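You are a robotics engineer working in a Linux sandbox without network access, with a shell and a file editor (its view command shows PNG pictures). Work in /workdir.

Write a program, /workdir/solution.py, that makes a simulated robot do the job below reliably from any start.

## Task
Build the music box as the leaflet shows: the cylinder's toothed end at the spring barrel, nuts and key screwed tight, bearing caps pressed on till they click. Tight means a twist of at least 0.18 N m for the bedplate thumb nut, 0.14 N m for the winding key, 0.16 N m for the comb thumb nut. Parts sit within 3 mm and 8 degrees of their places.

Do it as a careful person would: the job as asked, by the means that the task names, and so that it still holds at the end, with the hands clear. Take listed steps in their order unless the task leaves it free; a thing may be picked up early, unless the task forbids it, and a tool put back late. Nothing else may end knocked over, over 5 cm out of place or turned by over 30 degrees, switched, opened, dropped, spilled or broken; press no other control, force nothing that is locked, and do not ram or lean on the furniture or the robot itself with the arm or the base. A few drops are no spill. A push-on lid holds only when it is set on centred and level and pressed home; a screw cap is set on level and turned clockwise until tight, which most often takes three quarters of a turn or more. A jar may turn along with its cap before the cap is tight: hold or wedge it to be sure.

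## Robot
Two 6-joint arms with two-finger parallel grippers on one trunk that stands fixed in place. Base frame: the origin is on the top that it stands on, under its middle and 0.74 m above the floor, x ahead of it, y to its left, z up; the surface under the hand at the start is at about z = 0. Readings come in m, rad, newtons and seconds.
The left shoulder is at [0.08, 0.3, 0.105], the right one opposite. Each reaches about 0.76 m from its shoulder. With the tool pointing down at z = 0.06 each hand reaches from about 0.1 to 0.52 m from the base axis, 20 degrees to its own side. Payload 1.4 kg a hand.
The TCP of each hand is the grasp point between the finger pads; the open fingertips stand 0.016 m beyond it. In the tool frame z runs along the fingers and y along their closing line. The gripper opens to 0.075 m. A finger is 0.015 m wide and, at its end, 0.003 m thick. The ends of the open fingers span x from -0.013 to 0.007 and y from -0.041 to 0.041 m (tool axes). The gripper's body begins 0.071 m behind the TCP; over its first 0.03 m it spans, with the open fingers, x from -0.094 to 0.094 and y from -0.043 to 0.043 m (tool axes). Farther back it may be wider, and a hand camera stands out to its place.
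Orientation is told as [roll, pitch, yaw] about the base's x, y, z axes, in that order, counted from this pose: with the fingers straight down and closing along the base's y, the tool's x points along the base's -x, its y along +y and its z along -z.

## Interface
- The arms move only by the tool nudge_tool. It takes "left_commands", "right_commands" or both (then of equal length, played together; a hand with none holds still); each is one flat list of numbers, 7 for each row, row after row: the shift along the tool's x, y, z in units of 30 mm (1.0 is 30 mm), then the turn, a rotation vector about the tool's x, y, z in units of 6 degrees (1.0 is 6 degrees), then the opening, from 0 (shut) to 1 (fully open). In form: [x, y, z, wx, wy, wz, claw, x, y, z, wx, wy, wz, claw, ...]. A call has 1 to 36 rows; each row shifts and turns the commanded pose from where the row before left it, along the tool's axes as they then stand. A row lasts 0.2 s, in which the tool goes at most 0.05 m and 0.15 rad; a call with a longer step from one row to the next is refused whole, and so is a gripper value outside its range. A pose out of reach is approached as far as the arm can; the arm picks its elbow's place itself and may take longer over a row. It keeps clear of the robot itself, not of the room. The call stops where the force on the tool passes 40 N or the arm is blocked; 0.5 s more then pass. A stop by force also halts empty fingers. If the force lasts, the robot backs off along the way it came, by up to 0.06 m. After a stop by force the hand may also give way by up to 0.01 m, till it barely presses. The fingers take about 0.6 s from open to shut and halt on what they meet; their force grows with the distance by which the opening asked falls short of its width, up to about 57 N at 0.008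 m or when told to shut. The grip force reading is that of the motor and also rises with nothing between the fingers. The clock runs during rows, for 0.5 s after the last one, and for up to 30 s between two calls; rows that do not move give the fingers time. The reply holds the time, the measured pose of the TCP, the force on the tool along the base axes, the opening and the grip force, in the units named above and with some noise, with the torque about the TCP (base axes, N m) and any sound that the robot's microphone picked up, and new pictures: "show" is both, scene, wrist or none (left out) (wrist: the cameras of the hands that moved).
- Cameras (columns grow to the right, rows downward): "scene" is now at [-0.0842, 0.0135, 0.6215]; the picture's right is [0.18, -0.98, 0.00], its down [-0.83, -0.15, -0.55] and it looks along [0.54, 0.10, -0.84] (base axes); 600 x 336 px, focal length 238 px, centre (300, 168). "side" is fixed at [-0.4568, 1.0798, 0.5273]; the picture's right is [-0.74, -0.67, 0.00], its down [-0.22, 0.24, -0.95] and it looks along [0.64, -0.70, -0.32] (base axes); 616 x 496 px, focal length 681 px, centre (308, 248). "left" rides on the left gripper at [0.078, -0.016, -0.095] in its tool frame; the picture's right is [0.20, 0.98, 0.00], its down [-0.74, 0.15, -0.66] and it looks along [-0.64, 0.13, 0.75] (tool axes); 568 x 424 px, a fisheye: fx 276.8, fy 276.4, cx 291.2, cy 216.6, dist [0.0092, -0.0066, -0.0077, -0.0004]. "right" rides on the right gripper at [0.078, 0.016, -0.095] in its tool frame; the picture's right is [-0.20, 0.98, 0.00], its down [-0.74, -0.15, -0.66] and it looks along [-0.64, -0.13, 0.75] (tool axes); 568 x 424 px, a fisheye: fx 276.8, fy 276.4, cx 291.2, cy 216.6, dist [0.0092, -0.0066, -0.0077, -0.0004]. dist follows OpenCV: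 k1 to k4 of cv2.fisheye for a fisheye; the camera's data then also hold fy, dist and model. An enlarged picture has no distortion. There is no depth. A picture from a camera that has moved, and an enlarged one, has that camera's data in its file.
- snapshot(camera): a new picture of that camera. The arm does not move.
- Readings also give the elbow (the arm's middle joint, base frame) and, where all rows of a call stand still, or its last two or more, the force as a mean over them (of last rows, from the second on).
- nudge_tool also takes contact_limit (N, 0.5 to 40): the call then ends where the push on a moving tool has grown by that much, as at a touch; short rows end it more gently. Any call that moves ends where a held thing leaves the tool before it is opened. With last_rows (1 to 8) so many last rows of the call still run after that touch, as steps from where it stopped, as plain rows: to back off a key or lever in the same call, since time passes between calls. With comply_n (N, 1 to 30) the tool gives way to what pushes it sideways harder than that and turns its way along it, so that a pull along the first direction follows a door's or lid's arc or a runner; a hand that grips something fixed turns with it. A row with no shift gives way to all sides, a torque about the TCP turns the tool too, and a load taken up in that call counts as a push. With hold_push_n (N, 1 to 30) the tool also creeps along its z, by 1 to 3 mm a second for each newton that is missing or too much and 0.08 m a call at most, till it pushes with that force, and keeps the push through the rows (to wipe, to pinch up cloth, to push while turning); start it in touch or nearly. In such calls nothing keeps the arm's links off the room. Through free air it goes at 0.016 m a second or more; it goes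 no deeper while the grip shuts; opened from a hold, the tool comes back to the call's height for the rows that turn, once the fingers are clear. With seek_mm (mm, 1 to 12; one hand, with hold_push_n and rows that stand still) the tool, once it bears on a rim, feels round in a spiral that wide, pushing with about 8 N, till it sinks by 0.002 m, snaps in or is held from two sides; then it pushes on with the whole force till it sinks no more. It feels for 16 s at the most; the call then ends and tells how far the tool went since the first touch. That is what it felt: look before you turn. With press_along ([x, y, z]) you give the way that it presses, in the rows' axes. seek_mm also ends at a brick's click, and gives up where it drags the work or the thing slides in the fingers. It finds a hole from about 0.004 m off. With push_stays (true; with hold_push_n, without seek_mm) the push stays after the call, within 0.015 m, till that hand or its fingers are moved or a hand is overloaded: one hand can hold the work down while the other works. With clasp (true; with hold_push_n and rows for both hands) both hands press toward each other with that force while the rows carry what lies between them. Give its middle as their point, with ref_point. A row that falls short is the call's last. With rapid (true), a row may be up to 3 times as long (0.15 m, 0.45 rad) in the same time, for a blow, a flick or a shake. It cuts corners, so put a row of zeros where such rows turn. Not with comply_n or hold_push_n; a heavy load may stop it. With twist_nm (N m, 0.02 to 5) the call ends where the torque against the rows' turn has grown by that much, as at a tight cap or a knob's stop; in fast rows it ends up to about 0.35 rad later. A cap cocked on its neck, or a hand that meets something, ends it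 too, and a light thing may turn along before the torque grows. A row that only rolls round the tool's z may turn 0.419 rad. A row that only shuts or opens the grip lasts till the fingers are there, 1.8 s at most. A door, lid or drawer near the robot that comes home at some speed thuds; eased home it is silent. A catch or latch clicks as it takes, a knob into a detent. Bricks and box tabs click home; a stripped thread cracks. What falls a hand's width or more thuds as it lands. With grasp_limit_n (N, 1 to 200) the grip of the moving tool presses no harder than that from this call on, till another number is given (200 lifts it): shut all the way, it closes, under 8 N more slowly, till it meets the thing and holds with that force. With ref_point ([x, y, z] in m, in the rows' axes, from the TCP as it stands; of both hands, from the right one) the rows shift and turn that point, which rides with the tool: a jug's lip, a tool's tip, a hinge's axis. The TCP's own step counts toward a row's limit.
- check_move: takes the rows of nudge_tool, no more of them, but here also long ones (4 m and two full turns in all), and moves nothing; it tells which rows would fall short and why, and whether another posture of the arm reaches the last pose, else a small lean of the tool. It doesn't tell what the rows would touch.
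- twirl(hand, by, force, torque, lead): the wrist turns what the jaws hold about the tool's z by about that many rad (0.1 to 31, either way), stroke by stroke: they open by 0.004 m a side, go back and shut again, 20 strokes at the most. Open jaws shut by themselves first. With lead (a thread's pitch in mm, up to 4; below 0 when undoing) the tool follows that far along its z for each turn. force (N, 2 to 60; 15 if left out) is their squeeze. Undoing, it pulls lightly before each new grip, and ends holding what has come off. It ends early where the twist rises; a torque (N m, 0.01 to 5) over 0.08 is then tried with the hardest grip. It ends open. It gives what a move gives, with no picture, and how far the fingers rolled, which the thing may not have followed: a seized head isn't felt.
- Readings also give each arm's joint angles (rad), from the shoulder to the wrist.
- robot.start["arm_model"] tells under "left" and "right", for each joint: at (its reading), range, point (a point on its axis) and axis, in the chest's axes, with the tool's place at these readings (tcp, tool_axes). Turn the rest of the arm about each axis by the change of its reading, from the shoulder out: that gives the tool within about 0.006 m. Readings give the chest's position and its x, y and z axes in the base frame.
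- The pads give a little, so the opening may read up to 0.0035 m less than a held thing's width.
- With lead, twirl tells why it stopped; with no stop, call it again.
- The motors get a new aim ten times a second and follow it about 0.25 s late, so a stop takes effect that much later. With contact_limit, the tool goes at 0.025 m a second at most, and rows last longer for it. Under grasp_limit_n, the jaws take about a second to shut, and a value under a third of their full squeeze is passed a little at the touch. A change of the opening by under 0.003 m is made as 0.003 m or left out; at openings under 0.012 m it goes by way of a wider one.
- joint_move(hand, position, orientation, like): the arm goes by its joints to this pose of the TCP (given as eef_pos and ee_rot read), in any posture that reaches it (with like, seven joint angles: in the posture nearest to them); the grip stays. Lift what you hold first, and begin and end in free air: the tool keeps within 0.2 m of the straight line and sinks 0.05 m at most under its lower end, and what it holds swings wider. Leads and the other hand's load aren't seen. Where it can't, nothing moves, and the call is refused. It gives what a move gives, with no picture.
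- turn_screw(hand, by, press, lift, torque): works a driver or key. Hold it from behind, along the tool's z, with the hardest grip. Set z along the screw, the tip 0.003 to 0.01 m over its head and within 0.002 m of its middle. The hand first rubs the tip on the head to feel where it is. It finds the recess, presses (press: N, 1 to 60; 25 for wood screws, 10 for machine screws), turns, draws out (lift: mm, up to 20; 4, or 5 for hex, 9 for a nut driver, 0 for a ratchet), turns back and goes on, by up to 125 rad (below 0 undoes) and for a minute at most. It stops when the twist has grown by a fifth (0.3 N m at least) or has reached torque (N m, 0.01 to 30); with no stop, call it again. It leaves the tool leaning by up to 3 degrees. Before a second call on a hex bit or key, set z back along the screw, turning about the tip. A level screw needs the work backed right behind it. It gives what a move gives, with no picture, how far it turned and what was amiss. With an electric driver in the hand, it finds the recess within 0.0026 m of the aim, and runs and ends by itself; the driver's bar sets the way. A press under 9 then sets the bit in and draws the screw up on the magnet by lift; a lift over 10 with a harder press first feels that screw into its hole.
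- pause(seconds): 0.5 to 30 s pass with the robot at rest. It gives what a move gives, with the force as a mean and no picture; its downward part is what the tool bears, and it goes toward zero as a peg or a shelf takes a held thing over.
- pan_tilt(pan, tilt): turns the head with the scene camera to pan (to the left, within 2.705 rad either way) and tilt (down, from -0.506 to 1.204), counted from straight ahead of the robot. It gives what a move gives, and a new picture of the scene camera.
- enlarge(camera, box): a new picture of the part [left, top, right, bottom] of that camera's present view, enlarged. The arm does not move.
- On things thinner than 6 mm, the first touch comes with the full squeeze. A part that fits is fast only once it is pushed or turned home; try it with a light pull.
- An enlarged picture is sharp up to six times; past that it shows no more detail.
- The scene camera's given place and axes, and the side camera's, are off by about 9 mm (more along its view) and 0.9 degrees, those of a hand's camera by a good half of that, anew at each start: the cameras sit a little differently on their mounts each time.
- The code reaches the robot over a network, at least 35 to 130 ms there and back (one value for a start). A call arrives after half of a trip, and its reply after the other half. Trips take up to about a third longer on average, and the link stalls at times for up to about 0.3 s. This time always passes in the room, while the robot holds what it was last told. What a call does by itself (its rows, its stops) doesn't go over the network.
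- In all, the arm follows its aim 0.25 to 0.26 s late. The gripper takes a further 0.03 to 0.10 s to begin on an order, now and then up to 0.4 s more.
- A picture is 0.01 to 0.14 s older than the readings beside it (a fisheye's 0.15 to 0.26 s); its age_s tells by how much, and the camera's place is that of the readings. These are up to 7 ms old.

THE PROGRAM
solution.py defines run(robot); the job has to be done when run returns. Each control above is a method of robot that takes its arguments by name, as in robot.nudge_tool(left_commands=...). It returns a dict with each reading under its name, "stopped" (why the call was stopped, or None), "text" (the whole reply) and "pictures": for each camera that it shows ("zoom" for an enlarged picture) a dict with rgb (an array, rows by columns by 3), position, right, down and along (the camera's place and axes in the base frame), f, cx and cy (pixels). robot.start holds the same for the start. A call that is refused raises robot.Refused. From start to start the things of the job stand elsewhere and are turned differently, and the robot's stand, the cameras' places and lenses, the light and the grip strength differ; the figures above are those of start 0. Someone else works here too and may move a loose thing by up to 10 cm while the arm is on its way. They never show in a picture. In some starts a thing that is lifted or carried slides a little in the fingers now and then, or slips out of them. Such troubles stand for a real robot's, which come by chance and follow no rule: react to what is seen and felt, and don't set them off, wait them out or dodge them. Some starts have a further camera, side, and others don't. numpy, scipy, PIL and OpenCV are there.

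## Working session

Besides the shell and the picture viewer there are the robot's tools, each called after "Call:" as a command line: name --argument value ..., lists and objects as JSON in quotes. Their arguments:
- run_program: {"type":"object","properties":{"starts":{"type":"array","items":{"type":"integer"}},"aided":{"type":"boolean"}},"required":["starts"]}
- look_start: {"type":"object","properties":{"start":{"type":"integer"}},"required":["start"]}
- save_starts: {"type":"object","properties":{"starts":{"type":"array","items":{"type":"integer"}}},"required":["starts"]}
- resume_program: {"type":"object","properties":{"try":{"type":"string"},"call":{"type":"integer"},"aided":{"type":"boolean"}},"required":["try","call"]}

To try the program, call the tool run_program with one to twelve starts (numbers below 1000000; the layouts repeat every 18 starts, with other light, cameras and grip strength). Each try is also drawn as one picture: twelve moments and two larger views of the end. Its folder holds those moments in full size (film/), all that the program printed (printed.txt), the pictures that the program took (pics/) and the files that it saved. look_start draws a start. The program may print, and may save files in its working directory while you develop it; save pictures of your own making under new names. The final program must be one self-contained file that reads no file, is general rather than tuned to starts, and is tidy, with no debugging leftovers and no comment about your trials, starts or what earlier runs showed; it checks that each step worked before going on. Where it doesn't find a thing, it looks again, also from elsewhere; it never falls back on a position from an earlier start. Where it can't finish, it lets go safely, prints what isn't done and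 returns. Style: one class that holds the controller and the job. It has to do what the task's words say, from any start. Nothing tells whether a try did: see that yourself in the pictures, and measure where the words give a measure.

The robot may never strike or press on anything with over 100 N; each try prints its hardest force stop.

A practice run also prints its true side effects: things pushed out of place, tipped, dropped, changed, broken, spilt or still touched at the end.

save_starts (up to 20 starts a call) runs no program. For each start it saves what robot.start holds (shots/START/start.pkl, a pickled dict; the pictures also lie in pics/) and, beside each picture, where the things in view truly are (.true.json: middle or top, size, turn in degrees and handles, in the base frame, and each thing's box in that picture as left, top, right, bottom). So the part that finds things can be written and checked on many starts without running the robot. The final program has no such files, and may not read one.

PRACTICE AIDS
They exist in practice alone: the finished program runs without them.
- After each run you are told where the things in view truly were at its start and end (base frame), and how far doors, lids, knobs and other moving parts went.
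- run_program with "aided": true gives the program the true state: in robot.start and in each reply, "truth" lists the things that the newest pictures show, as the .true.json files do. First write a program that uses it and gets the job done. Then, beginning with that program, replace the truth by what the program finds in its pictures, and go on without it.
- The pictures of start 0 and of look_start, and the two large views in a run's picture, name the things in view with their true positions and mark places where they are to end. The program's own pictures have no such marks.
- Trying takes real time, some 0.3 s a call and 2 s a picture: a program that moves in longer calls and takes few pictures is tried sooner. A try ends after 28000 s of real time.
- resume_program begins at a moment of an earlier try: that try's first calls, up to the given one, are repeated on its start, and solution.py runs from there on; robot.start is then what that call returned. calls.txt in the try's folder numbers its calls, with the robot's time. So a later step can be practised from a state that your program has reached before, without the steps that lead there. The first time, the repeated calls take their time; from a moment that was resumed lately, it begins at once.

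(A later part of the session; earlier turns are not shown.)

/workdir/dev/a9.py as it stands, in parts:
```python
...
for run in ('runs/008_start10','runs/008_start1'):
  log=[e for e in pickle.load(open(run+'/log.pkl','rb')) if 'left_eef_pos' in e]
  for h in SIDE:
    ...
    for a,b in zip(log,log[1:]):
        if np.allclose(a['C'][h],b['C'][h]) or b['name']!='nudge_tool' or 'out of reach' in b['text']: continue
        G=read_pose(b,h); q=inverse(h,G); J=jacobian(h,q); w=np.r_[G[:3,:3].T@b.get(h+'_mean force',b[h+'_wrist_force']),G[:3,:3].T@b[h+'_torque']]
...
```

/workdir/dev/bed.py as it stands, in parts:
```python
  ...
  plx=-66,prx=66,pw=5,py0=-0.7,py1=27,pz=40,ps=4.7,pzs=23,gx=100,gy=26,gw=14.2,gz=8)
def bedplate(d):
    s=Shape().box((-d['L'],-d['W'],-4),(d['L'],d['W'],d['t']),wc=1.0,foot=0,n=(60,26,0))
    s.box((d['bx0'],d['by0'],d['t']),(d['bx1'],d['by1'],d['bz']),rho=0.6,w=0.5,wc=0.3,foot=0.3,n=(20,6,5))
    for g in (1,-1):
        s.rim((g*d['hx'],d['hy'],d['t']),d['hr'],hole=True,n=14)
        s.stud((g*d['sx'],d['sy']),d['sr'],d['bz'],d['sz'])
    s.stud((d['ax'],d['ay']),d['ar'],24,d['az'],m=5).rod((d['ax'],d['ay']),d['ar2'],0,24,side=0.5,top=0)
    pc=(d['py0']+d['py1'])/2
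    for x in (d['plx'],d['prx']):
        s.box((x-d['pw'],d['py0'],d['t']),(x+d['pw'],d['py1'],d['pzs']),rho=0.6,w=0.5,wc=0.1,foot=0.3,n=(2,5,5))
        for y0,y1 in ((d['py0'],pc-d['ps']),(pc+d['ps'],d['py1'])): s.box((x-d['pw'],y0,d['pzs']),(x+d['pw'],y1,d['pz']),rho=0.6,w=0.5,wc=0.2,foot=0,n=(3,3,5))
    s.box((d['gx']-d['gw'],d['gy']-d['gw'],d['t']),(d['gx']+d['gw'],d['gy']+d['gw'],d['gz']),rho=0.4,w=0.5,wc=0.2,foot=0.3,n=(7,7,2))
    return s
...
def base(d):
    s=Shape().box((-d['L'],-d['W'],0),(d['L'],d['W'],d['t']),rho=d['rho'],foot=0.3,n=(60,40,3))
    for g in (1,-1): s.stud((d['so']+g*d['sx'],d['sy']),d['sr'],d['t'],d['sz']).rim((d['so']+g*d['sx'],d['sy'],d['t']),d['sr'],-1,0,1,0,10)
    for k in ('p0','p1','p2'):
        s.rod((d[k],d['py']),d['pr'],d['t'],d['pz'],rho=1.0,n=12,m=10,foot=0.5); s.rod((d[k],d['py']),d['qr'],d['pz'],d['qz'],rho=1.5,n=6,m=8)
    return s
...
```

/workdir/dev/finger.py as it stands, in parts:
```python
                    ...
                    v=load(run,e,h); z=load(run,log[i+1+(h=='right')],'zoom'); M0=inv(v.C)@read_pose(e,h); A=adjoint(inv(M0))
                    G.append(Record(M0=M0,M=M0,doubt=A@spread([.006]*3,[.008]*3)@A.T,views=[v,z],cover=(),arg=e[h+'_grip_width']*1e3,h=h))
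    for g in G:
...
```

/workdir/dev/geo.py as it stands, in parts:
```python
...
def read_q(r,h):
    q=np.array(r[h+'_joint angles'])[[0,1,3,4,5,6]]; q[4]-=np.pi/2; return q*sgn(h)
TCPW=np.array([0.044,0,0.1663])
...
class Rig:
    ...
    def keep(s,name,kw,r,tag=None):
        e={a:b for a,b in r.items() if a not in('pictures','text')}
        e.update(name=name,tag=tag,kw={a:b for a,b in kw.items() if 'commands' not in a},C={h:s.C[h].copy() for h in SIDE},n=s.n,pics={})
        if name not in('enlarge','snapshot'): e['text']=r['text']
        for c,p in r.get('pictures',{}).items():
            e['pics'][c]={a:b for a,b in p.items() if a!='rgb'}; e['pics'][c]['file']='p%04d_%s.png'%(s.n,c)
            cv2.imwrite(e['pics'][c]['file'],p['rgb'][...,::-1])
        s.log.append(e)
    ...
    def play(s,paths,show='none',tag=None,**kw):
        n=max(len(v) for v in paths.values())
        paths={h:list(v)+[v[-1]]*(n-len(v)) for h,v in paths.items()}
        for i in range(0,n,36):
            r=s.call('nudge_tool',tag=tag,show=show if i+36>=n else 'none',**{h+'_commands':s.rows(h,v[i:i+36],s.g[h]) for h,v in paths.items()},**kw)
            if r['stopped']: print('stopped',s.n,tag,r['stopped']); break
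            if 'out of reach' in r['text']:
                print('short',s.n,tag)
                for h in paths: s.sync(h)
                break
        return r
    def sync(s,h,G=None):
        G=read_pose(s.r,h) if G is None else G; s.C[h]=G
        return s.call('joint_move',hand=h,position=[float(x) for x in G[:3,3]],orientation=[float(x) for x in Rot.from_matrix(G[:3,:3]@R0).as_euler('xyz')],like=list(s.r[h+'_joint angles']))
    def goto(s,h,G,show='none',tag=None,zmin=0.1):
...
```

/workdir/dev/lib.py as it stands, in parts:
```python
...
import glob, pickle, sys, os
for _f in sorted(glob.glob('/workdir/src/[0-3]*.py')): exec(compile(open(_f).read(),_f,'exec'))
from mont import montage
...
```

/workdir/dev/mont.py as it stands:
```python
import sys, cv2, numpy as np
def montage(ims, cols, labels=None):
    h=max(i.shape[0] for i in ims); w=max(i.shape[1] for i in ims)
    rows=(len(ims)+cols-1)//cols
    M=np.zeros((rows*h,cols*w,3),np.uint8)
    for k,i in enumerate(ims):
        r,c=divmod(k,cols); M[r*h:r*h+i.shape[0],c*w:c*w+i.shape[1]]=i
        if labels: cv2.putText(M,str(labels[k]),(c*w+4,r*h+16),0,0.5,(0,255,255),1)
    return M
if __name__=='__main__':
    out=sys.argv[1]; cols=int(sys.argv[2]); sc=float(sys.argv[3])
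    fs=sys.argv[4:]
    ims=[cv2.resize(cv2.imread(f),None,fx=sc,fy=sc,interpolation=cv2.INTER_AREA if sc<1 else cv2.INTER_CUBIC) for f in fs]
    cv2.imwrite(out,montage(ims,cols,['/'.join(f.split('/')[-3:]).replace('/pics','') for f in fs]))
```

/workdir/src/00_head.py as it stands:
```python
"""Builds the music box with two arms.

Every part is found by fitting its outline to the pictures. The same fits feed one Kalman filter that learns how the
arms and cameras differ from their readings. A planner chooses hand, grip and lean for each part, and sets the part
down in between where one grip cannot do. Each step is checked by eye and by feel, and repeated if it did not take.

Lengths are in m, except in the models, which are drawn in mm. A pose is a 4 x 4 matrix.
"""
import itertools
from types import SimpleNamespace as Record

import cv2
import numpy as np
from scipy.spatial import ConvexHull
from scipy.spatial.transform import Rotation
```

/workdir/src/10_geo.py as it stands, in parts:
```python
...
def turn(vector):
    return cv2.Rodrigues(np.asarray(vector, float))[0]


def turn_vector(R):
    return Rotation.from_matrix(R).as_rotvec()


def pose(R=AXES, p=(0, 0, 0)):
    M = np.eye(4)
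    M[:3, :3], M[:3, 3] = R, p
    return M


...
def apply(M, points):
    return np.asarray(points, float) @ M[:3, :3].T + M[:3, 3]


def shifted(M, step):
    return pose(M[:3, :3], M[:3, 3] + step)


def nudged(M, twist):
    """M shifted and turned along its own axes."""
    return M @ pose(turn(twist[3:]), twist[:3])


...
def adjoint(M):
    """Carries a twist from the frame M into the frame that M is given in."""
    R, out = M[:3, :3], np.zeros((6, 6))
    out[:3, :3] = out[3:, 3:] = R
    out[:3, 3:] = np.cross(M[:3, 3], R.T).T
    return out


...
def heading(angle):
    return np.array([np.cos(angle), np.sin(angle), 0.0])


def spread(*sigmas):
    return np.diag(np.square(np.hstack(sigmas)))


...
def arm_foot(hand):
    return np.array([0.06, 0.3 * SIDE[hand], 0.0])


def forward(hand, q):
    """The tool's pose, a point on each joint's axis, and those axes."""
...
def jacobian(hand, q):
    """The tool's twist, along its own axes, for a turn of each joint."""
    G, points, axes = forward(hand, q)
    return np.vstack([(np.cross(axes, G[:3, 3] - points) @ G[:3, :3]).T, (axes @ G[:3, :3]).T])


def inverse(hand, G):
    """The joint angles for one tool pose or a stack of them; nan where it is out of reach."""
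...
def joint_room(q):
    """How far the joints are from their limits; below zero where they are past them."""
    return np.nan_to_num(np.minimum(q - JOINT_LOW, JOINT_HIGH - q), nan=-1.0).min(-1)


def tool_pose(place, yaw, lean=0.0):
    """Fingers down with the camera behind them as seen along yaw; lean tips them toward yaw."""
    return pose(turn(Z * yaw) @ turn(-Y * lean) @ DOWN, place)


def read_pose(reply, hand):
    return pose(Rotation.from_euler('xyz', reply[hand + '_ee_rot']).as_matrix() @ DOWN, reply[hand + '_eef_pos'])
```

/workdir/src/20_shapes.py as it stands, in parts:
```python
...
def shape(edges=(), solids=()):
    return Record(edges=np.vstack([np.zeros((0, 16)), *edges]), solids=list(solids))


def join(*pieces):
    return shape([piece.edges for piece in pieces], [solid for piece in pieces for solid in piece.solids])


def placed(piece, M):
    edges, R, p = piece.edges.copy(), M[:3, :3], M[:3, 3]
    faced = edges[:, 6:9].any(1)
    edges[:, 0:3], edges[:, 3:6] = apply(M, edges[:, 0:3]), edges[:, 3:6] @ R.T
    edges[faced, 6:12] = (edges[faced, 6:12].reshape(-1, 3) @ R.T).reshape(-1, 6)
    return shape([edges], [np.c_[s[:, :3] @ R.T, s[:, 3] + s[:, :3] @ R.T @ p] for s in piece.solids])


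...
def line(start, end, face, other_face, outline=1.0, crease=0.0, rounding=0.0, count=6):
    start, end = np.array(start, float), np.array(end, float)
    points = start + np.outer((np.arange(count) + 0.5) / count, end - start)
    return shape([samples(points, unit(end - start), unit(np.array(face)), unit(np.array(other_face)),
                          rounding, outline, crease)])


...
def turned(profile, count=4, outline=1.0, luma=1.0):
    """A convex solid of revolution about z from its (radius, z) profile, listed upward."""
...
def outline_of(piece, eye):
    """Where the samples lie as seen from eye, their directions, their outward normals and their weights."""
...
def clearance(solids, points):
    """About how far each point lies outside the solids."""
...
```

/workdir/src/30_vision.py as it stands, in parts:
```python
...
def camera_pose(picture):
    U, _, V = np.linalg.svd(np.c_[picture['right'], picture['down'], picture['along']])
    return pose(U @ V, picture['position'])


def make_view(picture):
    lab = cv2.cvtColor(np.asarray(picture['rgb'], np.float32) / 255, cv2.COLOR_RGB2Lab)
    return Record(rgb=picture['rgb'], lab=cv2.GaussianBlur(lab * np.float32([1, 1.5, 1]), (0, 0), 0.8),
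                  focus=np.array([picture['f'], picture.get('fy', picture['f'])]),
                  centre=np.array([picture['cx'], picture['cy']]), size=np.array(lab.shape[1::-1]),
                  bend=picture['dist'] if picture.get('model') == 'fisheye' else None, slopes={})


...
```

View /workdir/dev/m1.png

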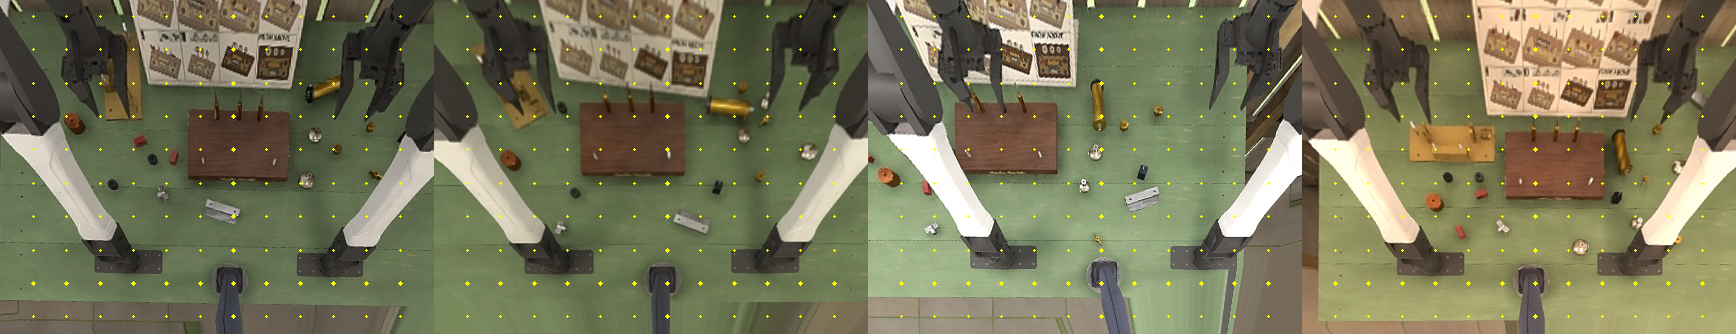

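```bash
cd /workdir
cat > src/35_models.py <<'E'
# ---------------------------------------------------------------------------------------------------- models
# Each part is drawn as it sits in the box: x to the right, y away from the robot, z up from its underside.


def stud(x, y, radius, z0, z1, count=8):
    return placed(join(rod(radius, z0, z1 - 1.2, count, luma=0.1), rim(radius - 0.5, z1, 10, 0.5, crease=0)), at(x, y))


def base_shape(long=145.5, wide=93.0, top=22.0, edge=4.0, stud_y=-56.7, stud_r=3.1, stud_top=41.5, left=-62.0, middle=0.0,
               right=56.0, post_y=67.4, post_r=5.9, shoulder=67.0, pin_r=2.5, pin_top=96.0):
    post = join(rod(post_r, top, shoulder - 1, 10), rim(post_r, shoulder, 12, 1.0, crease=0),
                rod(pin_r, shoulder, pin_top - 1.5, 8, luma=0.3), rim(pin_r, pin_top, 6, 1.5, crease=0))
    return join(box((-long, -wide, 0), (long, wide, top), (60, 40, 3), edge, foot=0.3),
                *[stud(x, stud_y, stud_r, top, stud_top) for x in (-100, 100)],
                *[placed(post, at(x, post_y)) for x in (left, middle, right)])


def bedplate_shape(wide=53.0, top=5.0, hole_y=-37.0, hole_r=3.35, block_x=50.0, block_near=-48.0, block_far=-26.0,
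                   block_top=28.0, stud_x=37.0, stud_r=2.55, stud_top=51.5, arbor_x=-101.0, arbor_y=27.0, arbor_r=3.5,
                   thread_r=3.0, arbor_top=42.0, post_x=66.0, post_y=13.0, post_thick=4.9, post_wide=13.9, post_top=45.0,
                   slot=4.8, floor=25.4, pocket_x=100.0, pocket_y=26.0, pocket_out=14.4, pocket_in=11.5, pocket_top=13.0):
    faint = dict(rounding=0.6, outline=0.5, crease=0.2, foot=0.3)
    post = join(box((-post_thick, -post_wide, top), (post_thick, post_wide, floor), (2, 5, 5), **faint),
                *[box((-post_thick, y0, floor), (post_thick, y1, post_top), (3, 3, 5), **faint)
                  for y0, y1 in ((-post_wide, -slot), (slot, post_wide))])
    wall = box((pocket_in, -pocket_out, top), (pocket_out, pocket_out, pocket_top), (0, 7, 0), 0.3, 0.5, 0.2, 0.3)
    return join(box((-126, -wide, 0), (126, wide, top), (60, 26, 0), crease=1, foot=0),
                box((-block_x, block_near, top), (block_x, block_far, block_top), (20, 6, 5), **faint),
                *[placed(rim(hole_r, top, 14, hole=True), at(100 * side, hole_y)) for side in (-1, 1)],
                *[stud(stud_x * side, hole_y, stud_r, block_top, stud_top) for side in (-1, 1)],
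                *[placed(post, at(post_x * side, post_y)) for side in (-1, 1)],
                placed(rod(arbor_r, top, 29, 5, 0.5), at(arbor_x, arbor_y)), stud(arbor_x, arbor_y, thread_r, 29, arbor_top, 5),
                *[placed(wall, at(pocket_x, pocket_y, 0, k * np.pi / 2)) for k in range(4)])


def nut_shape(radius, neck=7.0, under=7.0, top=18.0, hole=3.0, flank=0.0):
    return join(rim(radius, top, 40, 0.4), rim(hole, top, 16, hole=True), rim(radius + flank, under, 32, 0.4, 0.5, 0, -1),
                rod(radius + flank, under, top, 3, 0.5), rod(neck, 0, under, 2, 0.5), rim(neck, 0, 16, 0.3, 0.3, 0, -1))


def cylinder_shape(drum=16.0, gear_r=18.2, gear_in=-51.0, gear_out=-56.0, disc_r=18.0, disc_in=51.0, disc_out=56.0,
                   axle_r=4.0, end=70.5):
    wheels = [join(rod(r, z0, z1, 1, 0.5), rim(r, z1, 24, 0.4, weight, weight), rim(r, z0, 24, 0.4, weight, weight, -1))
              for r, z0, z1, weight in ((gear_r, gear_out, gear_in, 0.4), (disc_r, disc_in, disc_out, 1.0))]
    axles = [rod(axle_r, -end, gear_out, 4), rod(axle_r, disc_out, end, 4),
             rim(axle_r, end, 12, 0.5, crease=0), rim(axle_r, -end, 12, 0.5, crease=0, up=-1)]
    return placed(join(rod(drum, gear_in, disc_in, 30), *wheels, *axles), pose(turn(Y * np.pi / 2)))


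def cap_shape(thick=8.5, long=17.5, top=15.0, edge=1.5):
    return box((-thick, -long, 0), (thick, long, top), (8, 16, 4), edge, foot=0.5)


def comb_shape(long=50.0, near=-11.0, far=11.0, top=12.0, hole_x=37.0, hole=3.0, teeth_x=44.0, tips=33.0, teeth_top=4.0):
    return join(box((-long, near, 0), (long, far, top), (30, 8, 2), 0.4, crease=0.7, foot=0.15),
                box((-teeth_x, far, teeth_top - 1), (teeth_x, tips, teeth_top), (16, 5, 0), 0, 0.3, 0, 0),
                *[placed(rim(hole, top, 16, hole=True), at(hole_x * side)) for side in (-1, 1)])


def governor_shape(half=11.0, top=30.0, pin=2.0, pin_top=47.0):
    return join(box((-half, -half, 0), (half, half, top), (10, 10, 10), 0.5, crease=0.5, foot=0.5),
                rod(pin, top, pin_top - 1, 6), rim(pin, pin_top, 6, 1.0, crease=0))


def barrel_shape(radius=22.0, top=24.0, hole=4.0, edge=0.5):
    return join(rod(radius, 0, top, 5), rim(radius, top, 48, edge, crease=0.5), rim(radius, 0, 36, edge, 0.3, 0, -1),
                rim(hole, top, 20, hole=True))


def fan_shape(hub=6.5, top=14.0, hole=2.5, span=20.0, thick=1.0, tall=6.0, level=7.0, slant=20.0):
    blade = placed(box((hub - 1, -thick, -tall), (span, thick, tall), (8, 0, 5)), pose(turn(X * np.radians(slant)), Z * level * MM))
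    return join(rod(hub, 0, top, 4), rim(hub, top, 24, 0.4, crease=0.3), rim(hub, 0, 16, 0.4, 0.5, 0, -1),
                rim(hole, top, 14, hole=True), blade, placed(blade, at(yaw=np.pi)))


def key_shape(hub=7.0, waist=15.0, neck=6.0, neck_top=24.0, hole=3.0, root=4.0, span=21.0, thick=2.0, under=13.0, top=28.0):
    wing = box((root, -thick, under), (span, thick, top), (8, 0, 7), 1.0)
    return join(rod(hub, 0, waist, 6), rim(hub, 0, 20, 0.5, crease=0.3, up=-1), rim(hole, 0, 14, up=-1, hole=True),
                rod(neck, waist, neck_top, 0), rim(neck, neck_top, 12, 0.5, 0.5, 0), wing, placed(wing, at(yaw=np.pi)))


def bell_shape(radius, lip=1.0, dome=15.0, knob=7.0, top=26.0, hole=3.0):
    profile = [(radius * np.cos(a), lip + dome * np.sin(a)) for a in np.linspace(0, 1.25, 9)]
    return join(turned(profile, 2, 0.5), rim(radius, 0, 48, 0.5, 0.7, 0, -1), rod(knob, dome, top, 3, 0.3),
                rim(knob, top, 28, 0.3), rim(hole, top, 18, hole=True))


def finger_edges(width):
    """The edges of both fingers as the hand's camera sees them, in the tool's frame."""
    pieces = []
    for side in (1, -1):
        outer = [(x, side * (width / 2 + y), z) for x, y, z in ((7, 3.2, 15), (7.14, 7.84, -11.1), (7.37, 24, -50))]
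        inner = [(x, side * (width / 2 - 0.39 + (16 - z) * 0.0536), z)
                 for x, z in ((-2.05, 15), (-16.8, 2.5), (-43.3, -28), (7, 14), (7.37, -40))]
        pieces += [line(a, b, X, (0, side, 0.3), count=16) for a, b in zip(outer, outer[1:])]
        pieces += [line(a, b, -side * Y, Z - X, count=12) for a, b in zip(inner[:2], inner[1:3])]
        pieces += [line(*inner[3:], X, -side * Y, crease=0.2, count=16),
                   line((7, side * (width / 2 + 0.6), 16), (7, side * (width / 2 + 1.8), 16), X, Z, 2.0, count=2)]
    return join(*pieces)


def hand_corners(width):
    """The corners of the hand's convex pieces in the tool's frame: fingertips, fingers, body and camera."""
    levels = [(16, -3, 3.2), (3, -17, 5.7), (-11, -29, 7.9), (-36, -55, 18), (-55, -94, 27), (-71, -94, 35)]
    rings = {side: [[(x, side * (width / 2 + y), z) for x in (back, 7.2) for y in (0, thick)] for z, back, thick in levels]
             for side in (1, -1)}
    pieces = [sum(rings[side][a:b], []) for a, b in ((0, 3), (2, 4), (3, 6)) for side in (1, -1)]
    pieces.append(list(itertools.product((-115, 10), (-50, 50), (-71, -110))))
    pieces.append(list(itertools.product((-90, 0), (-45, 45), (-110, -200))))
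    pieces.append([(x, y, z) for x, z in ((68, -118), (80, -92), (96, -100), (112, -122), (88, -144)) for y in (-32, 32)])
    return [np.array(piece, float) for piece in pieces]


E
cat > src/50_core.py <<'E'
# ---------------------------------------------------------------------------------------------------- the robot


class MusicBoxBuilder:
    """The controller and the job."""

    def __init__(self, robot):
        self.robot, self.reading = robot, robot.start
        self.slots, self.errors, self.doubt = {}, np.zeros(0), np.zeros((0, 0))
        self.arms = {hand: self.make_arm(hand) for hand in SIDE}
        self.head = Record(name='scene', view=None, place=camera_pose(robot.start['pictures']['scene']))
        self.believe('scene', spread([0.009] * 3, [0.016] * 3))
        self.things = make_things()
        self.base, self.bedplate = self.things['base'], self.things['bedplate']
        self.table_colour, self.table_map = {}, np.zeros(TABLE.shape[:2])

    def make_arm(self, hand):
        G = read_pose(self.reading, hand)
        arm = Record(name=hand, q=inverse(hand, G), aim=G, opening=1.0, held=None, view=None, lag=np.zeros(6),
                     trim=np.zeros((2, 6)), mount=inv(G) @ camera_pose(self.reading['pictures'][hand]))
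        self.believe((hand, 'joints'), spread(0.015, 0.02, 0.02, 0.06, 0.03, 0.05))
        self.believe((hand, 'foot'), spread(0.014, 0.006, 0.006, [0.006] * 3))
        self.believe((hand, 'mount'), spread([0.006] * 3, [0.008] * 3))
        self.believe((hand, 'slack'), spread(SLACK))
        return arm

    # ------------------------------------------------------------------------------------------------ the filter
    # It holds six numbers each for an arm's joint offsets, its foot, its camera's mount and its passing slack, for
    # the scene camera's mount, and for how far each thing lies from where it was first taken to be.

    def believe(self, key, covariance):
        """Starts an entry of the filter afresh."""
        if key not in self.slots:
            self.slots[key] = slice(len(self.errors), len(self.errors) + 6)
            self.errors, self.doubt = np.pad(self.errors, (0, 6)), np.pad(self.doubt, (0, 6))
        slot = self.slots[key]
        self.errors[slot] = self.doubt[slot, :] = self.doubt[:, slot] = 0
        self.doubt[slot, slot] = covariance

    def error(self, *key):
        return self.errors[self.slots[key if len(key) > 1 else key[0]]]

    def offsets(self, arm):
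        return self.error(arm.name, 'joints') + self.error(arm.name, 'slack') - arm.lag

    def tool(self, arm, q=None):
        """Where the tool truly is, now or at the joint readings q."""
        q = arm.q if q is None else q
        return nudged(np.eye(4), self.error(arm.name, 'foot')) @ forward(arm.name, q + self.offsets(arm))[0]

    def joints_for(self, arm, G):
        return inverse(arm.name, inv(nudged(np.eye(4), self.error(arm.name, 'foot'))) @ G) - self.offsets(arm)

    def mount(self, arm):
        return nudged(arm.mount, self.error(arm.name, 'mount'))

    def camera(self, eye):
        return nudged(eye.place, self.error('scene')) if eye is self.head else self.tool(eye) @ self.mount(eye)

    def place_of(self, thing):
        for arm in self.arms.values():
            if arm.held is thing:
                return self.camera(arm) @ thing.in_camera
        return nudged(thing.home, self.error(thing.name))

    def expect(self, eye, thing):
        """The pose in which a camera should see a thing (None: its own fingers), and how each error would change it."""
        H = np.zeros((6, len(self.errors)))
        seen = inv(self.mount(eye)) if thing is None else inv(self.camera(eye)) @ self.place_of(thing)
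        H[:, self.slots['scene' if eye is self.head else (eye.name, 'mount')]] = -adjoint(inv(seen))
        if thing is not None:
            H[:, self.slots[thing.name]] = np.eye(6)
        if thing is not None and eye is not self.head:
            joints = -adjoint(inv(self.mount(eye) @ seen)) @ jacobian(eye.name, eye.q + self.offsets(eye))
            H[:, self.slots[eye.name, 'joints']] = H[:, self.slots[eye.name, 'slack']] = joints
            H[:, self.slots[eye.name, 'foot']] = -adjoint(inv(self.place_of(thing)))
        return seen, H

    def learn(self, eye, thing, fit, noise):
        """Takes a fitted pose into the filter."""
        before = self.errors.copy()
        for _ in range(3):
            seen, H = self.expect(eye, thing)
            gain = self.doubt @ H.T @ np.linalg.inv(np.eye(6) + fit.information @ (H @ self.doubt @ H.T + noise))
            self.errors = before + gain @ (fit.information @ (gap(seen, fit.pose) + H @ (self.errors - before)) + fit.pull)
        self.doubt -= gain @ fit.information @ H @ self.doubt
        self.doubt = (self.doubt + self.doubt.T) / 2

    def put(self, thing, M, shift, swing, resting=True):
        """Notes that a thing lies at about M."""
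        axes = adjoint(pose(M[:3, :3].T))
        level = (0.0003, 0.003) if resting else (shift, swing)
        thing.home = M
        self.believe(thing.name, axes @ spread(shift, shift, level[0], level[1], level[1], swing) @ axes.T)

    # ------------------------------------------------------------------------------------------------ calls

    def call(self, name, **arguments):
        reply = getattr(self.robot, name)(**arguments)
        if 'left_eef_pos' in reply:
            self.reading = reply
            for arm in self.arms.values():
                self.follow(arm, inverse(arm.name, read_pose(reply, arm.name)))
        for eye in (self.head, *self.arms.values()):
            if eye.name in reply.get('pictures', {}):
                eye.view = make_view(reply['pictures'][eye.name])
                eye.place = camera_pose(reply['pictures'][eye.name])
        return reply

    def follow(self, arm, q):
        """Keeps the play in the gears and the passing slack in step with the readings."""
        step = q - arm.q
        arm.q, arm.lag = q, np.clip(arm.lag + step * (np.abs(step) > 0.0015), -BACKLASH, BACKLASH)
        kept = np.exp(-np.linalg.norm(step) / 0.4 - 0.15 * (np.abs(step) > 0.002))
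        slot = self.slots[arm.name, 'slack']
        self.errors[slot] *= kept
        self.doubt[slot, :] *= kept[:, None]
        self.doubt[:, slot] *= kept
        self.doubt[slot, slot] += spread(SLACK * np.sqrt(1 - kept ** 2))

    def resync(self, arm):
        """Makes the commanded pose known again by setting it to the reading."""
        hand, arm.aim = arm.name, read_pose(self.reading, arm.name)
        self.call('joint_move', hand=hand, position=list(self.reading[hand + '_eef_pos']),
                  orientation=list(self.reading[hand + '_ee_rot']), like=list(self.reading[hand + '_joint angles']))

    def rows(self, arm, aims):
        numbers = []
        for before, aim in zip([arm.aim, *aims], aims):
            numbers += [*map(float, gap(before, aim) / ROW_UNITS), float(arm.opening)]
        return numbers

    def play(self, arm, aims, look=False, **options):
        """Runs the commanded poses, one a row. False if the arm was stopped or fell short."""
        aims = list(aims) + list(aims[-1:] or [arm.aim]) * (3 if look or not aims else 0)
        for first in range(0, len(aims), 36):
            part = aims[first:first + 36]
            reply = self.call('nudge_tool', show='wrist' if look and first + 36 >= len(aims) else 'none',
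                              **{arm.name + '_commands': self.rows(arm, part)}, **options)
            arm.aim = part[-1]
            if reply['stopped'] or 'out of reach' in reply['text']:
                self.resync(arm)
                if look:
                    self.call('snapshot', camera=arm.name)
                return False
        return True

    # ------------------------------------------------------------------------------------------------ moving

    def friction(self, arm, q):
        """How far each joint's aim has to lead it for it to turn forward (first row) and backward (second row)."""
        _, points, _ = forward(arm.name, q)
        reach = (points[2:4] - points[1]) @ heading(q[0])
        load = abs(reach @ [12.0, 21.0])
        ahead = np.array([6.5, 3 + 1.5 * load, 14, 13, 13.5, 14])
        behind = np.array([6.5, 3 + 3.1 * load, 20.5, 14, 14, 14])
        return np.array([ahead, -behind]) * 1e-3 + arm.trim

    def drive(self, arm, route, pace=1.0, look=False, free=True, **options):
        """Takes the joints through the readings in route, leading each one by its friction."""
        lead, q, aims = inverse(arm.name, arm.aim) - arm.q, arm.q, [arm.aim]
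        start, way = arm.q, np.zeros(6)
        for goal in route:
            moving = np.abs(goal - q) > 5e-4
            way = np.where(moving, np.sign(goal - q), way)
            lead = np.where(moving, np.where(way > 0, *self.friction(arm, goal)), lead)
            aims.append(forward(arm.name, np.clip(goal + lead, JOINT_LOW, JOINT_HIGH))[0])
            q = goal
        done = self.play(arm, paced(aims, pace), look, **options)
        if done and free:
            short = np.clip(q - arm.q, -0.012, 0.012) * (way != 0)
            moved = np.abs(arm.q - start) > 0.001
            arm.trim += short * np.where(np.array([way > 0, way < 0]), np.where(moved, 0.6, 1.0), 0.15)
        return done

    def settle(self, arm, goal, point=np.zeros(3), within=(0.001, 0.001, 0.001, 0.015, 0.015, 0.015), tries=5, look=False):
        """Brings the tool to goal, moving as few joints as will do. point rides with the tool and is what has to be
        within the given bounds, along and about the axes of the room."""
        for attempt in range(tries + 1):
            G = self.tool(arm)
            frame = adjoint(pose(G[:3, :3], -G[:3, :3] @ point)) / np.array(within)[:, None]
            miss, J = frame @ gap(G, goal), frame @ jacobian(arm.name, arm.q)
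            if np.abs(miss).max() < 1 or attempt == tries:
                break
            if not self.drive(arm, [arm.q + fewest_joints(J, miss)], 0.4):
                break
        if look:
            self.play(arm, [], look=True)
        return np.abs(miss).max()

    def line_to(self, arm, goal, start=None):
        """Joint readings along the straight way to goal."""
        start = self.tool(arm) if start is None else start
        step, swing = goal[:3, 3] - start[:3, 3], turn_vector(goal[:3, :3] @ start[:3, :3].T)
        count = int(max(np.linalg.norm(step) / 0.012, np.linalg.norm(swing) / 0.1)) + 1
        return [self.joints_for(arm, pose(turn(swing * k / count) @ start[:3, :3], start[:3, 3] + step * k / count))
                for k in range(1, count + 1)]

    def raised(self, arm, q, height):
        """Joint readings for the same pose with the TCP at least at height, drawn in as far as that needs."""
        G = self.tool(arm, q)
        if G[2, 3] >= height:
            return q
        lifted = np.array([shifted(G, Z * (height - G[2, 3]) - heading(q[0]) * back) for back in np.arange(0, 0.3, 0.005)])
        options = self.joints_for(arm, lifted)
        return options[np.argmax(np.minimum(joint_room(options), 0.03))]

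    def travel(self, arm, goal, look=False):
        """Moves to goal, up, across and down, as low as is safely clear of everything."""
        end, world, best = self.joints_for(arm, goal), self.world(arm), (-1.0, None)
        low, high = sorted([self.tool(arm)[2, 3], goal[2, 3]])
        for height in [low] + [h for h in (0.07, 0.09, 0.11, 0.13, 0.15, 0.18, 0.22) if h > low]:
            count = int(np.abs(end - arm.q).max() / 0.06) + 2
            across = [self.raised(arm, q, height) for q in np.linspace(arm.q, end, count)]
            up, down = ([self.raised(arm, q, h) for h in np.arange(z, height, 0.012)[1:]]
                        for q, z in ((arm.q, self.tool(arm)[2, 3]), (end, goal[2, 3])))
            route = up + across + down[::-1] + [end]
            if joint_room(np.array(route)).min() < -0.02:
                continue
            room = np.array([self.room(arm, self.tool(arm, q), world) for q in route])
            away = np.array([np.abs(q - [arm.q, end]).max(1) for q in route]) * 0.1
            margin = (room - np.minimum(0.022, (away + room[[0, -1]] - 0.003).min(1))).min()
            if margin > best[0]:
                best = (margin, route)
            if margin >= 0:
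                break
        if best[1] is None:
            return False
        return self.drive(arm, best[1], 0.6 if arm.held else 1.0, look)

    def grip(self, arm, width, look=False, **options):
        """Opens or shuts the fingers to width."""
        arm.opening = float(np.clip(width / FULL_OPENING, 0, 1))
        self.play(arm, [arm.aim] * 2, look, **options)

    def width(self, arm):
        return self.reading[arm.name + '_grip_width']

    def park(self, arm, swing=1.2):
        goal = tool_pose(arm_foot(arm.name) + 0.3 * heading(swing * SIDE[arm.name]) + 0.15 * Z, swing * SIDE[arm.name], 0.2)
        if np.linalg.norm(gap(self.tool(arm), goal)[:3]) > 0.05:
            self.travel(arm, goal)

    # ------------------------------------------------------------------------------------------------ keeping clear

    def world(self, arm, without=()):
        """The solids and the surface points of what the hand must not touch."""
        pieces = [Record(place=np.eye(4), model=FIXTURES)]
        if self.base.state != 'lost':
            pieces.append(Record(place=self.place_of(self.base), model=LEAFLET))
        pieces += [Record(place=self.place_of(thing), model=thing.model) for thing in self.things.values()
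                   if thing.state in ('loose', 'fitted') and thing not in without]
        return pieces

    def room(self, arm, G, world, width=None, floor=True):
        """The least distance of the hand at G, and of what it holds, from the things in world and from the table."""
        movers = [(G, hand_model(round((arm.opening * FULL_OPENING if width is None else width) / MM)))]
        if arm.held:
            movers[0] = G, hand_model(round(self.width(arm) / MM))
            movers.append((G @ self.mount(arm) @ arm.held.in_camera, arm.held.model))
        least = min(apply(M, model.points)[:, 2].min() for M, model in movers) if floor else 1.0
        return min(least, *[distance(model, M, piece.model, piece.place) for M, model in movers for piece in world])

E
cat > src/40_parts.py <<'E'
# ---------------------------------------------------------------------------------------------------- the parts

FULL_OPENING = 0.075
ROW_UNITS = np.repeat([0.03, np.radians(6)], 3)
BACKLASH = np.array([4.5, 1.5, 0.5, 0.7, 1.5, 2.2]) * 1e-3
SLACK = np.array([2.5, 2.0, 2.0, 3.0, 2.5, 3.0]) * 1e-3
TABLE = np.stack([*np.meshgrid(np.arange(-0.05, 0.78, 0.005), np.arange(-0.95, 0.95, 0.005), indexing='ij'),
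                  np.zeros((166, 380))], -1)

# Colours as log(R / G), log(B / G) and log(G), less those of the table: the middle and the spread of each.
COLOURS = {'wood': ((0.62, 0.05, -0.75), (0.14, 0.14, 0.45)), 'tan': ((0.34, -0.27, -0.1), (0.06, 0.13, 0.4)),
           'orange': ((0.66, -0.55, -0.7), (0.12, 0.22, 0.5)), 'brass': ((0.36, -0.7, -0.3), (0.09, 0.28, 0.6)),
           'red': ((0.8, 0.18, -0.5), (0.15, 0.13, 0.45)), 'black': ((0.12, 0.33, -1.0), (0.09, 0.16, 0.35)),
           'steel': ((0.16, 0.27, 0.25), (0.07, 0.1, 0.35))}


def solid_model(piece, points=None):
    """Adds to a shape the surface points and the bounding sphere that collision checks use."""
    if points is None:
        points = np.vstack([outline_of(piece, eye)[0] for eye in ([1, 0.2, 1], [-0.2, 1, 1])])
        points = points[np.unique((points / 0.004).round(), axis=0, return_index=True)[1]]
    middle = (points.min(0) + points.max(0)) / 2
    return Record(**vars(piece), points=points, middle=middle, radius=np.linalg.norm(points - middle, axis=1).max())


@functools.cache
def hand_model(width):
    pieces = hand_corners(width)
    tips = [np.linspace(a, b, 5) for piece in pieces[:4] for a, b in zip(piece, piece[4:])]
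    return solid_model(join(*map(hull, pieces)), np.unique(np.vstack(pieces + tips), axis=0) * MM)


def distance(model, M, other, N):
    """About how far two solid models are apart, up to 0.05."""
    if np.linalg.norm(apply(M, model.middle) - apply(N, other.middle)) > model.radius + other.radius + 0.05:
        return 0.05
    return min(0.05, clearance(other.solids, apply(inv(N) @ M, model.points)).min(),
               clearance(model.solids, apply(inv(M) @ N, other.points)).min())


def paced(aims, pace):
    """Rows along the poses in aims, all but the first, as long as pace allows, and shorter toward the end."""
    steps = np.array([gap(a, b) for a, b in zip(aims, aims[1:])])
    cost = np.maximum(np.linalg.norm(steps[:, :3], axis=1) / 0.042, np.linalg.norm(steps[:, 3:], axis=1) / 0.135) / pace
    marks = np.r_[0, np.cumsum(cost + 1e-9)]
    stops = marks[-1] - np.r_[0, 0.3, np.arange(0.9, marks[-1], 1.0)]
    rows = []
    for stop in stops[stops > 0][::-1]:
        k = min(np.searchsorted(marks, stop) - 1, len(steps) - 1)
        rows.append(nudged(aims[k], steps[k] * (stop - marks[k]) / (marks[k + 1] - marks[k])))
    return rows


def fewest_joints(J, miss, scatter=0.0025):
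    """The joint steps that best take out miss, where every joint that is moved adds its own scatter."""
    best = (np.inf, None)
    for used in itertools.product((False, True), repeat=6):
        step, columns = np.zeros(6), J[:, list(used)]
        if any(used):
            step[list(used)] = np.linalg.lstsq(columns, miss, rcond=None)[0]
            best = min(best, (np.sum((miss - J @ step) ** 2) + np.sum((scatter * columns) ** 2), step), key=lambda b: b[0])
    return best[1]


FIXTURES = solid_model(join(placed(join(rod(58, 0, 12, 1), rim(58, 12), rod(30, 0, 600, 30)), at(5)),
                            *[placed(join(box((-38, -102, 0), (38, 102, 10), (4, 10, 0)), rod(48, 0, 150, 8)), at(60, y))
                              for y in (-300, 300)]))
LEAFLET = solid_model(box((-235, 140, 0), (235, 260, 330), (20, 4, 14)))


def make_things():
    def thing(name, piece, colour, fold, rest=at()):
        """fold: how many turns about z look alike (0: all of them); rest: how it lies on the table."""
        return Record(name=name, model=solid_model(piece), colour=colour, fold=fold, rest=rest, state='lost', home=None)

    things = [thing('base', base_shape(), 'wood', 1), thing('bedplate', bedplate_shape(), 'tan', 1),
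              *[thing(side + ' bedplate nut', nut_shape(13), 'black', 0) for side in SIDE],
              thing('cylinder', cylinder_shape(), 'brass', 1, at(z=18.3)),
              *[thing(side + ' cap', cap_shape(), 'red', 2) for side in SIDE],
              thing('comb', comb_shape(), 'steel', 1),
              *[thing(side + ' comb nut', nut_shape(11.5), 'brass', 0) for side in SIDE],
              thing('governor', governor_shape(), 'black', 4), thing('barrel', barrel_shape(), 'orange', 0),
              thing('fan', fan_shape(), 'brass', 2),
              thing('key', key_shape(), 'steel', 1, pose(turn(X * np.pi / 2), np.array([0, 14, 7]) * MM)),
              *[thing(size + ' bell', bell_shape(radius), 'steel', 0)
                for size, radius in (('large', 25), ('middle', 21.5), ('small', 18))]]
    return {one.name: one for one in things}


E
sed -i 's/^import itertools/import functools\nimport itertools/' src/00_head.py; sed -i 's/\[0-3\]\*.py/[0-4]*.py/' dev/lib.py; python3 -c "
import sys; sys.path.insert(0,'dev')
from lib import *
import time
T=make_things()
for t in T.values(): print(t.name,len(t.model.edges),len(t.model.points),len(t.model.solids),end='; ')
t=time.time()
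for i in range(100): d=distance(hand_model(30),tool_pose([0,0,0.08],0),T['bedplate'].model,np.eye(4))
print(d,(time.time()-t)*10,'ms',len(hand_model(30).points))
"
```

```text
base 626 890 9; bedplate 962 896 16; left bedplate nut 114 68 2; right bedplate nut 114 68 2; cylinder 200 257 5; left cap 112 77 1; right cap 112 77 1; comb 276 182 2; left comb nut 114 60 2; right comb nut 114 60 2; governor 138 77 2; barrel 114 92 1; fan 166 73 3; key 178 74 4; large bell 132 102 2; middle bell 132 89 2; small bell 132 81 2; 0.025154952225 0.6281232833862305 ms 146
```

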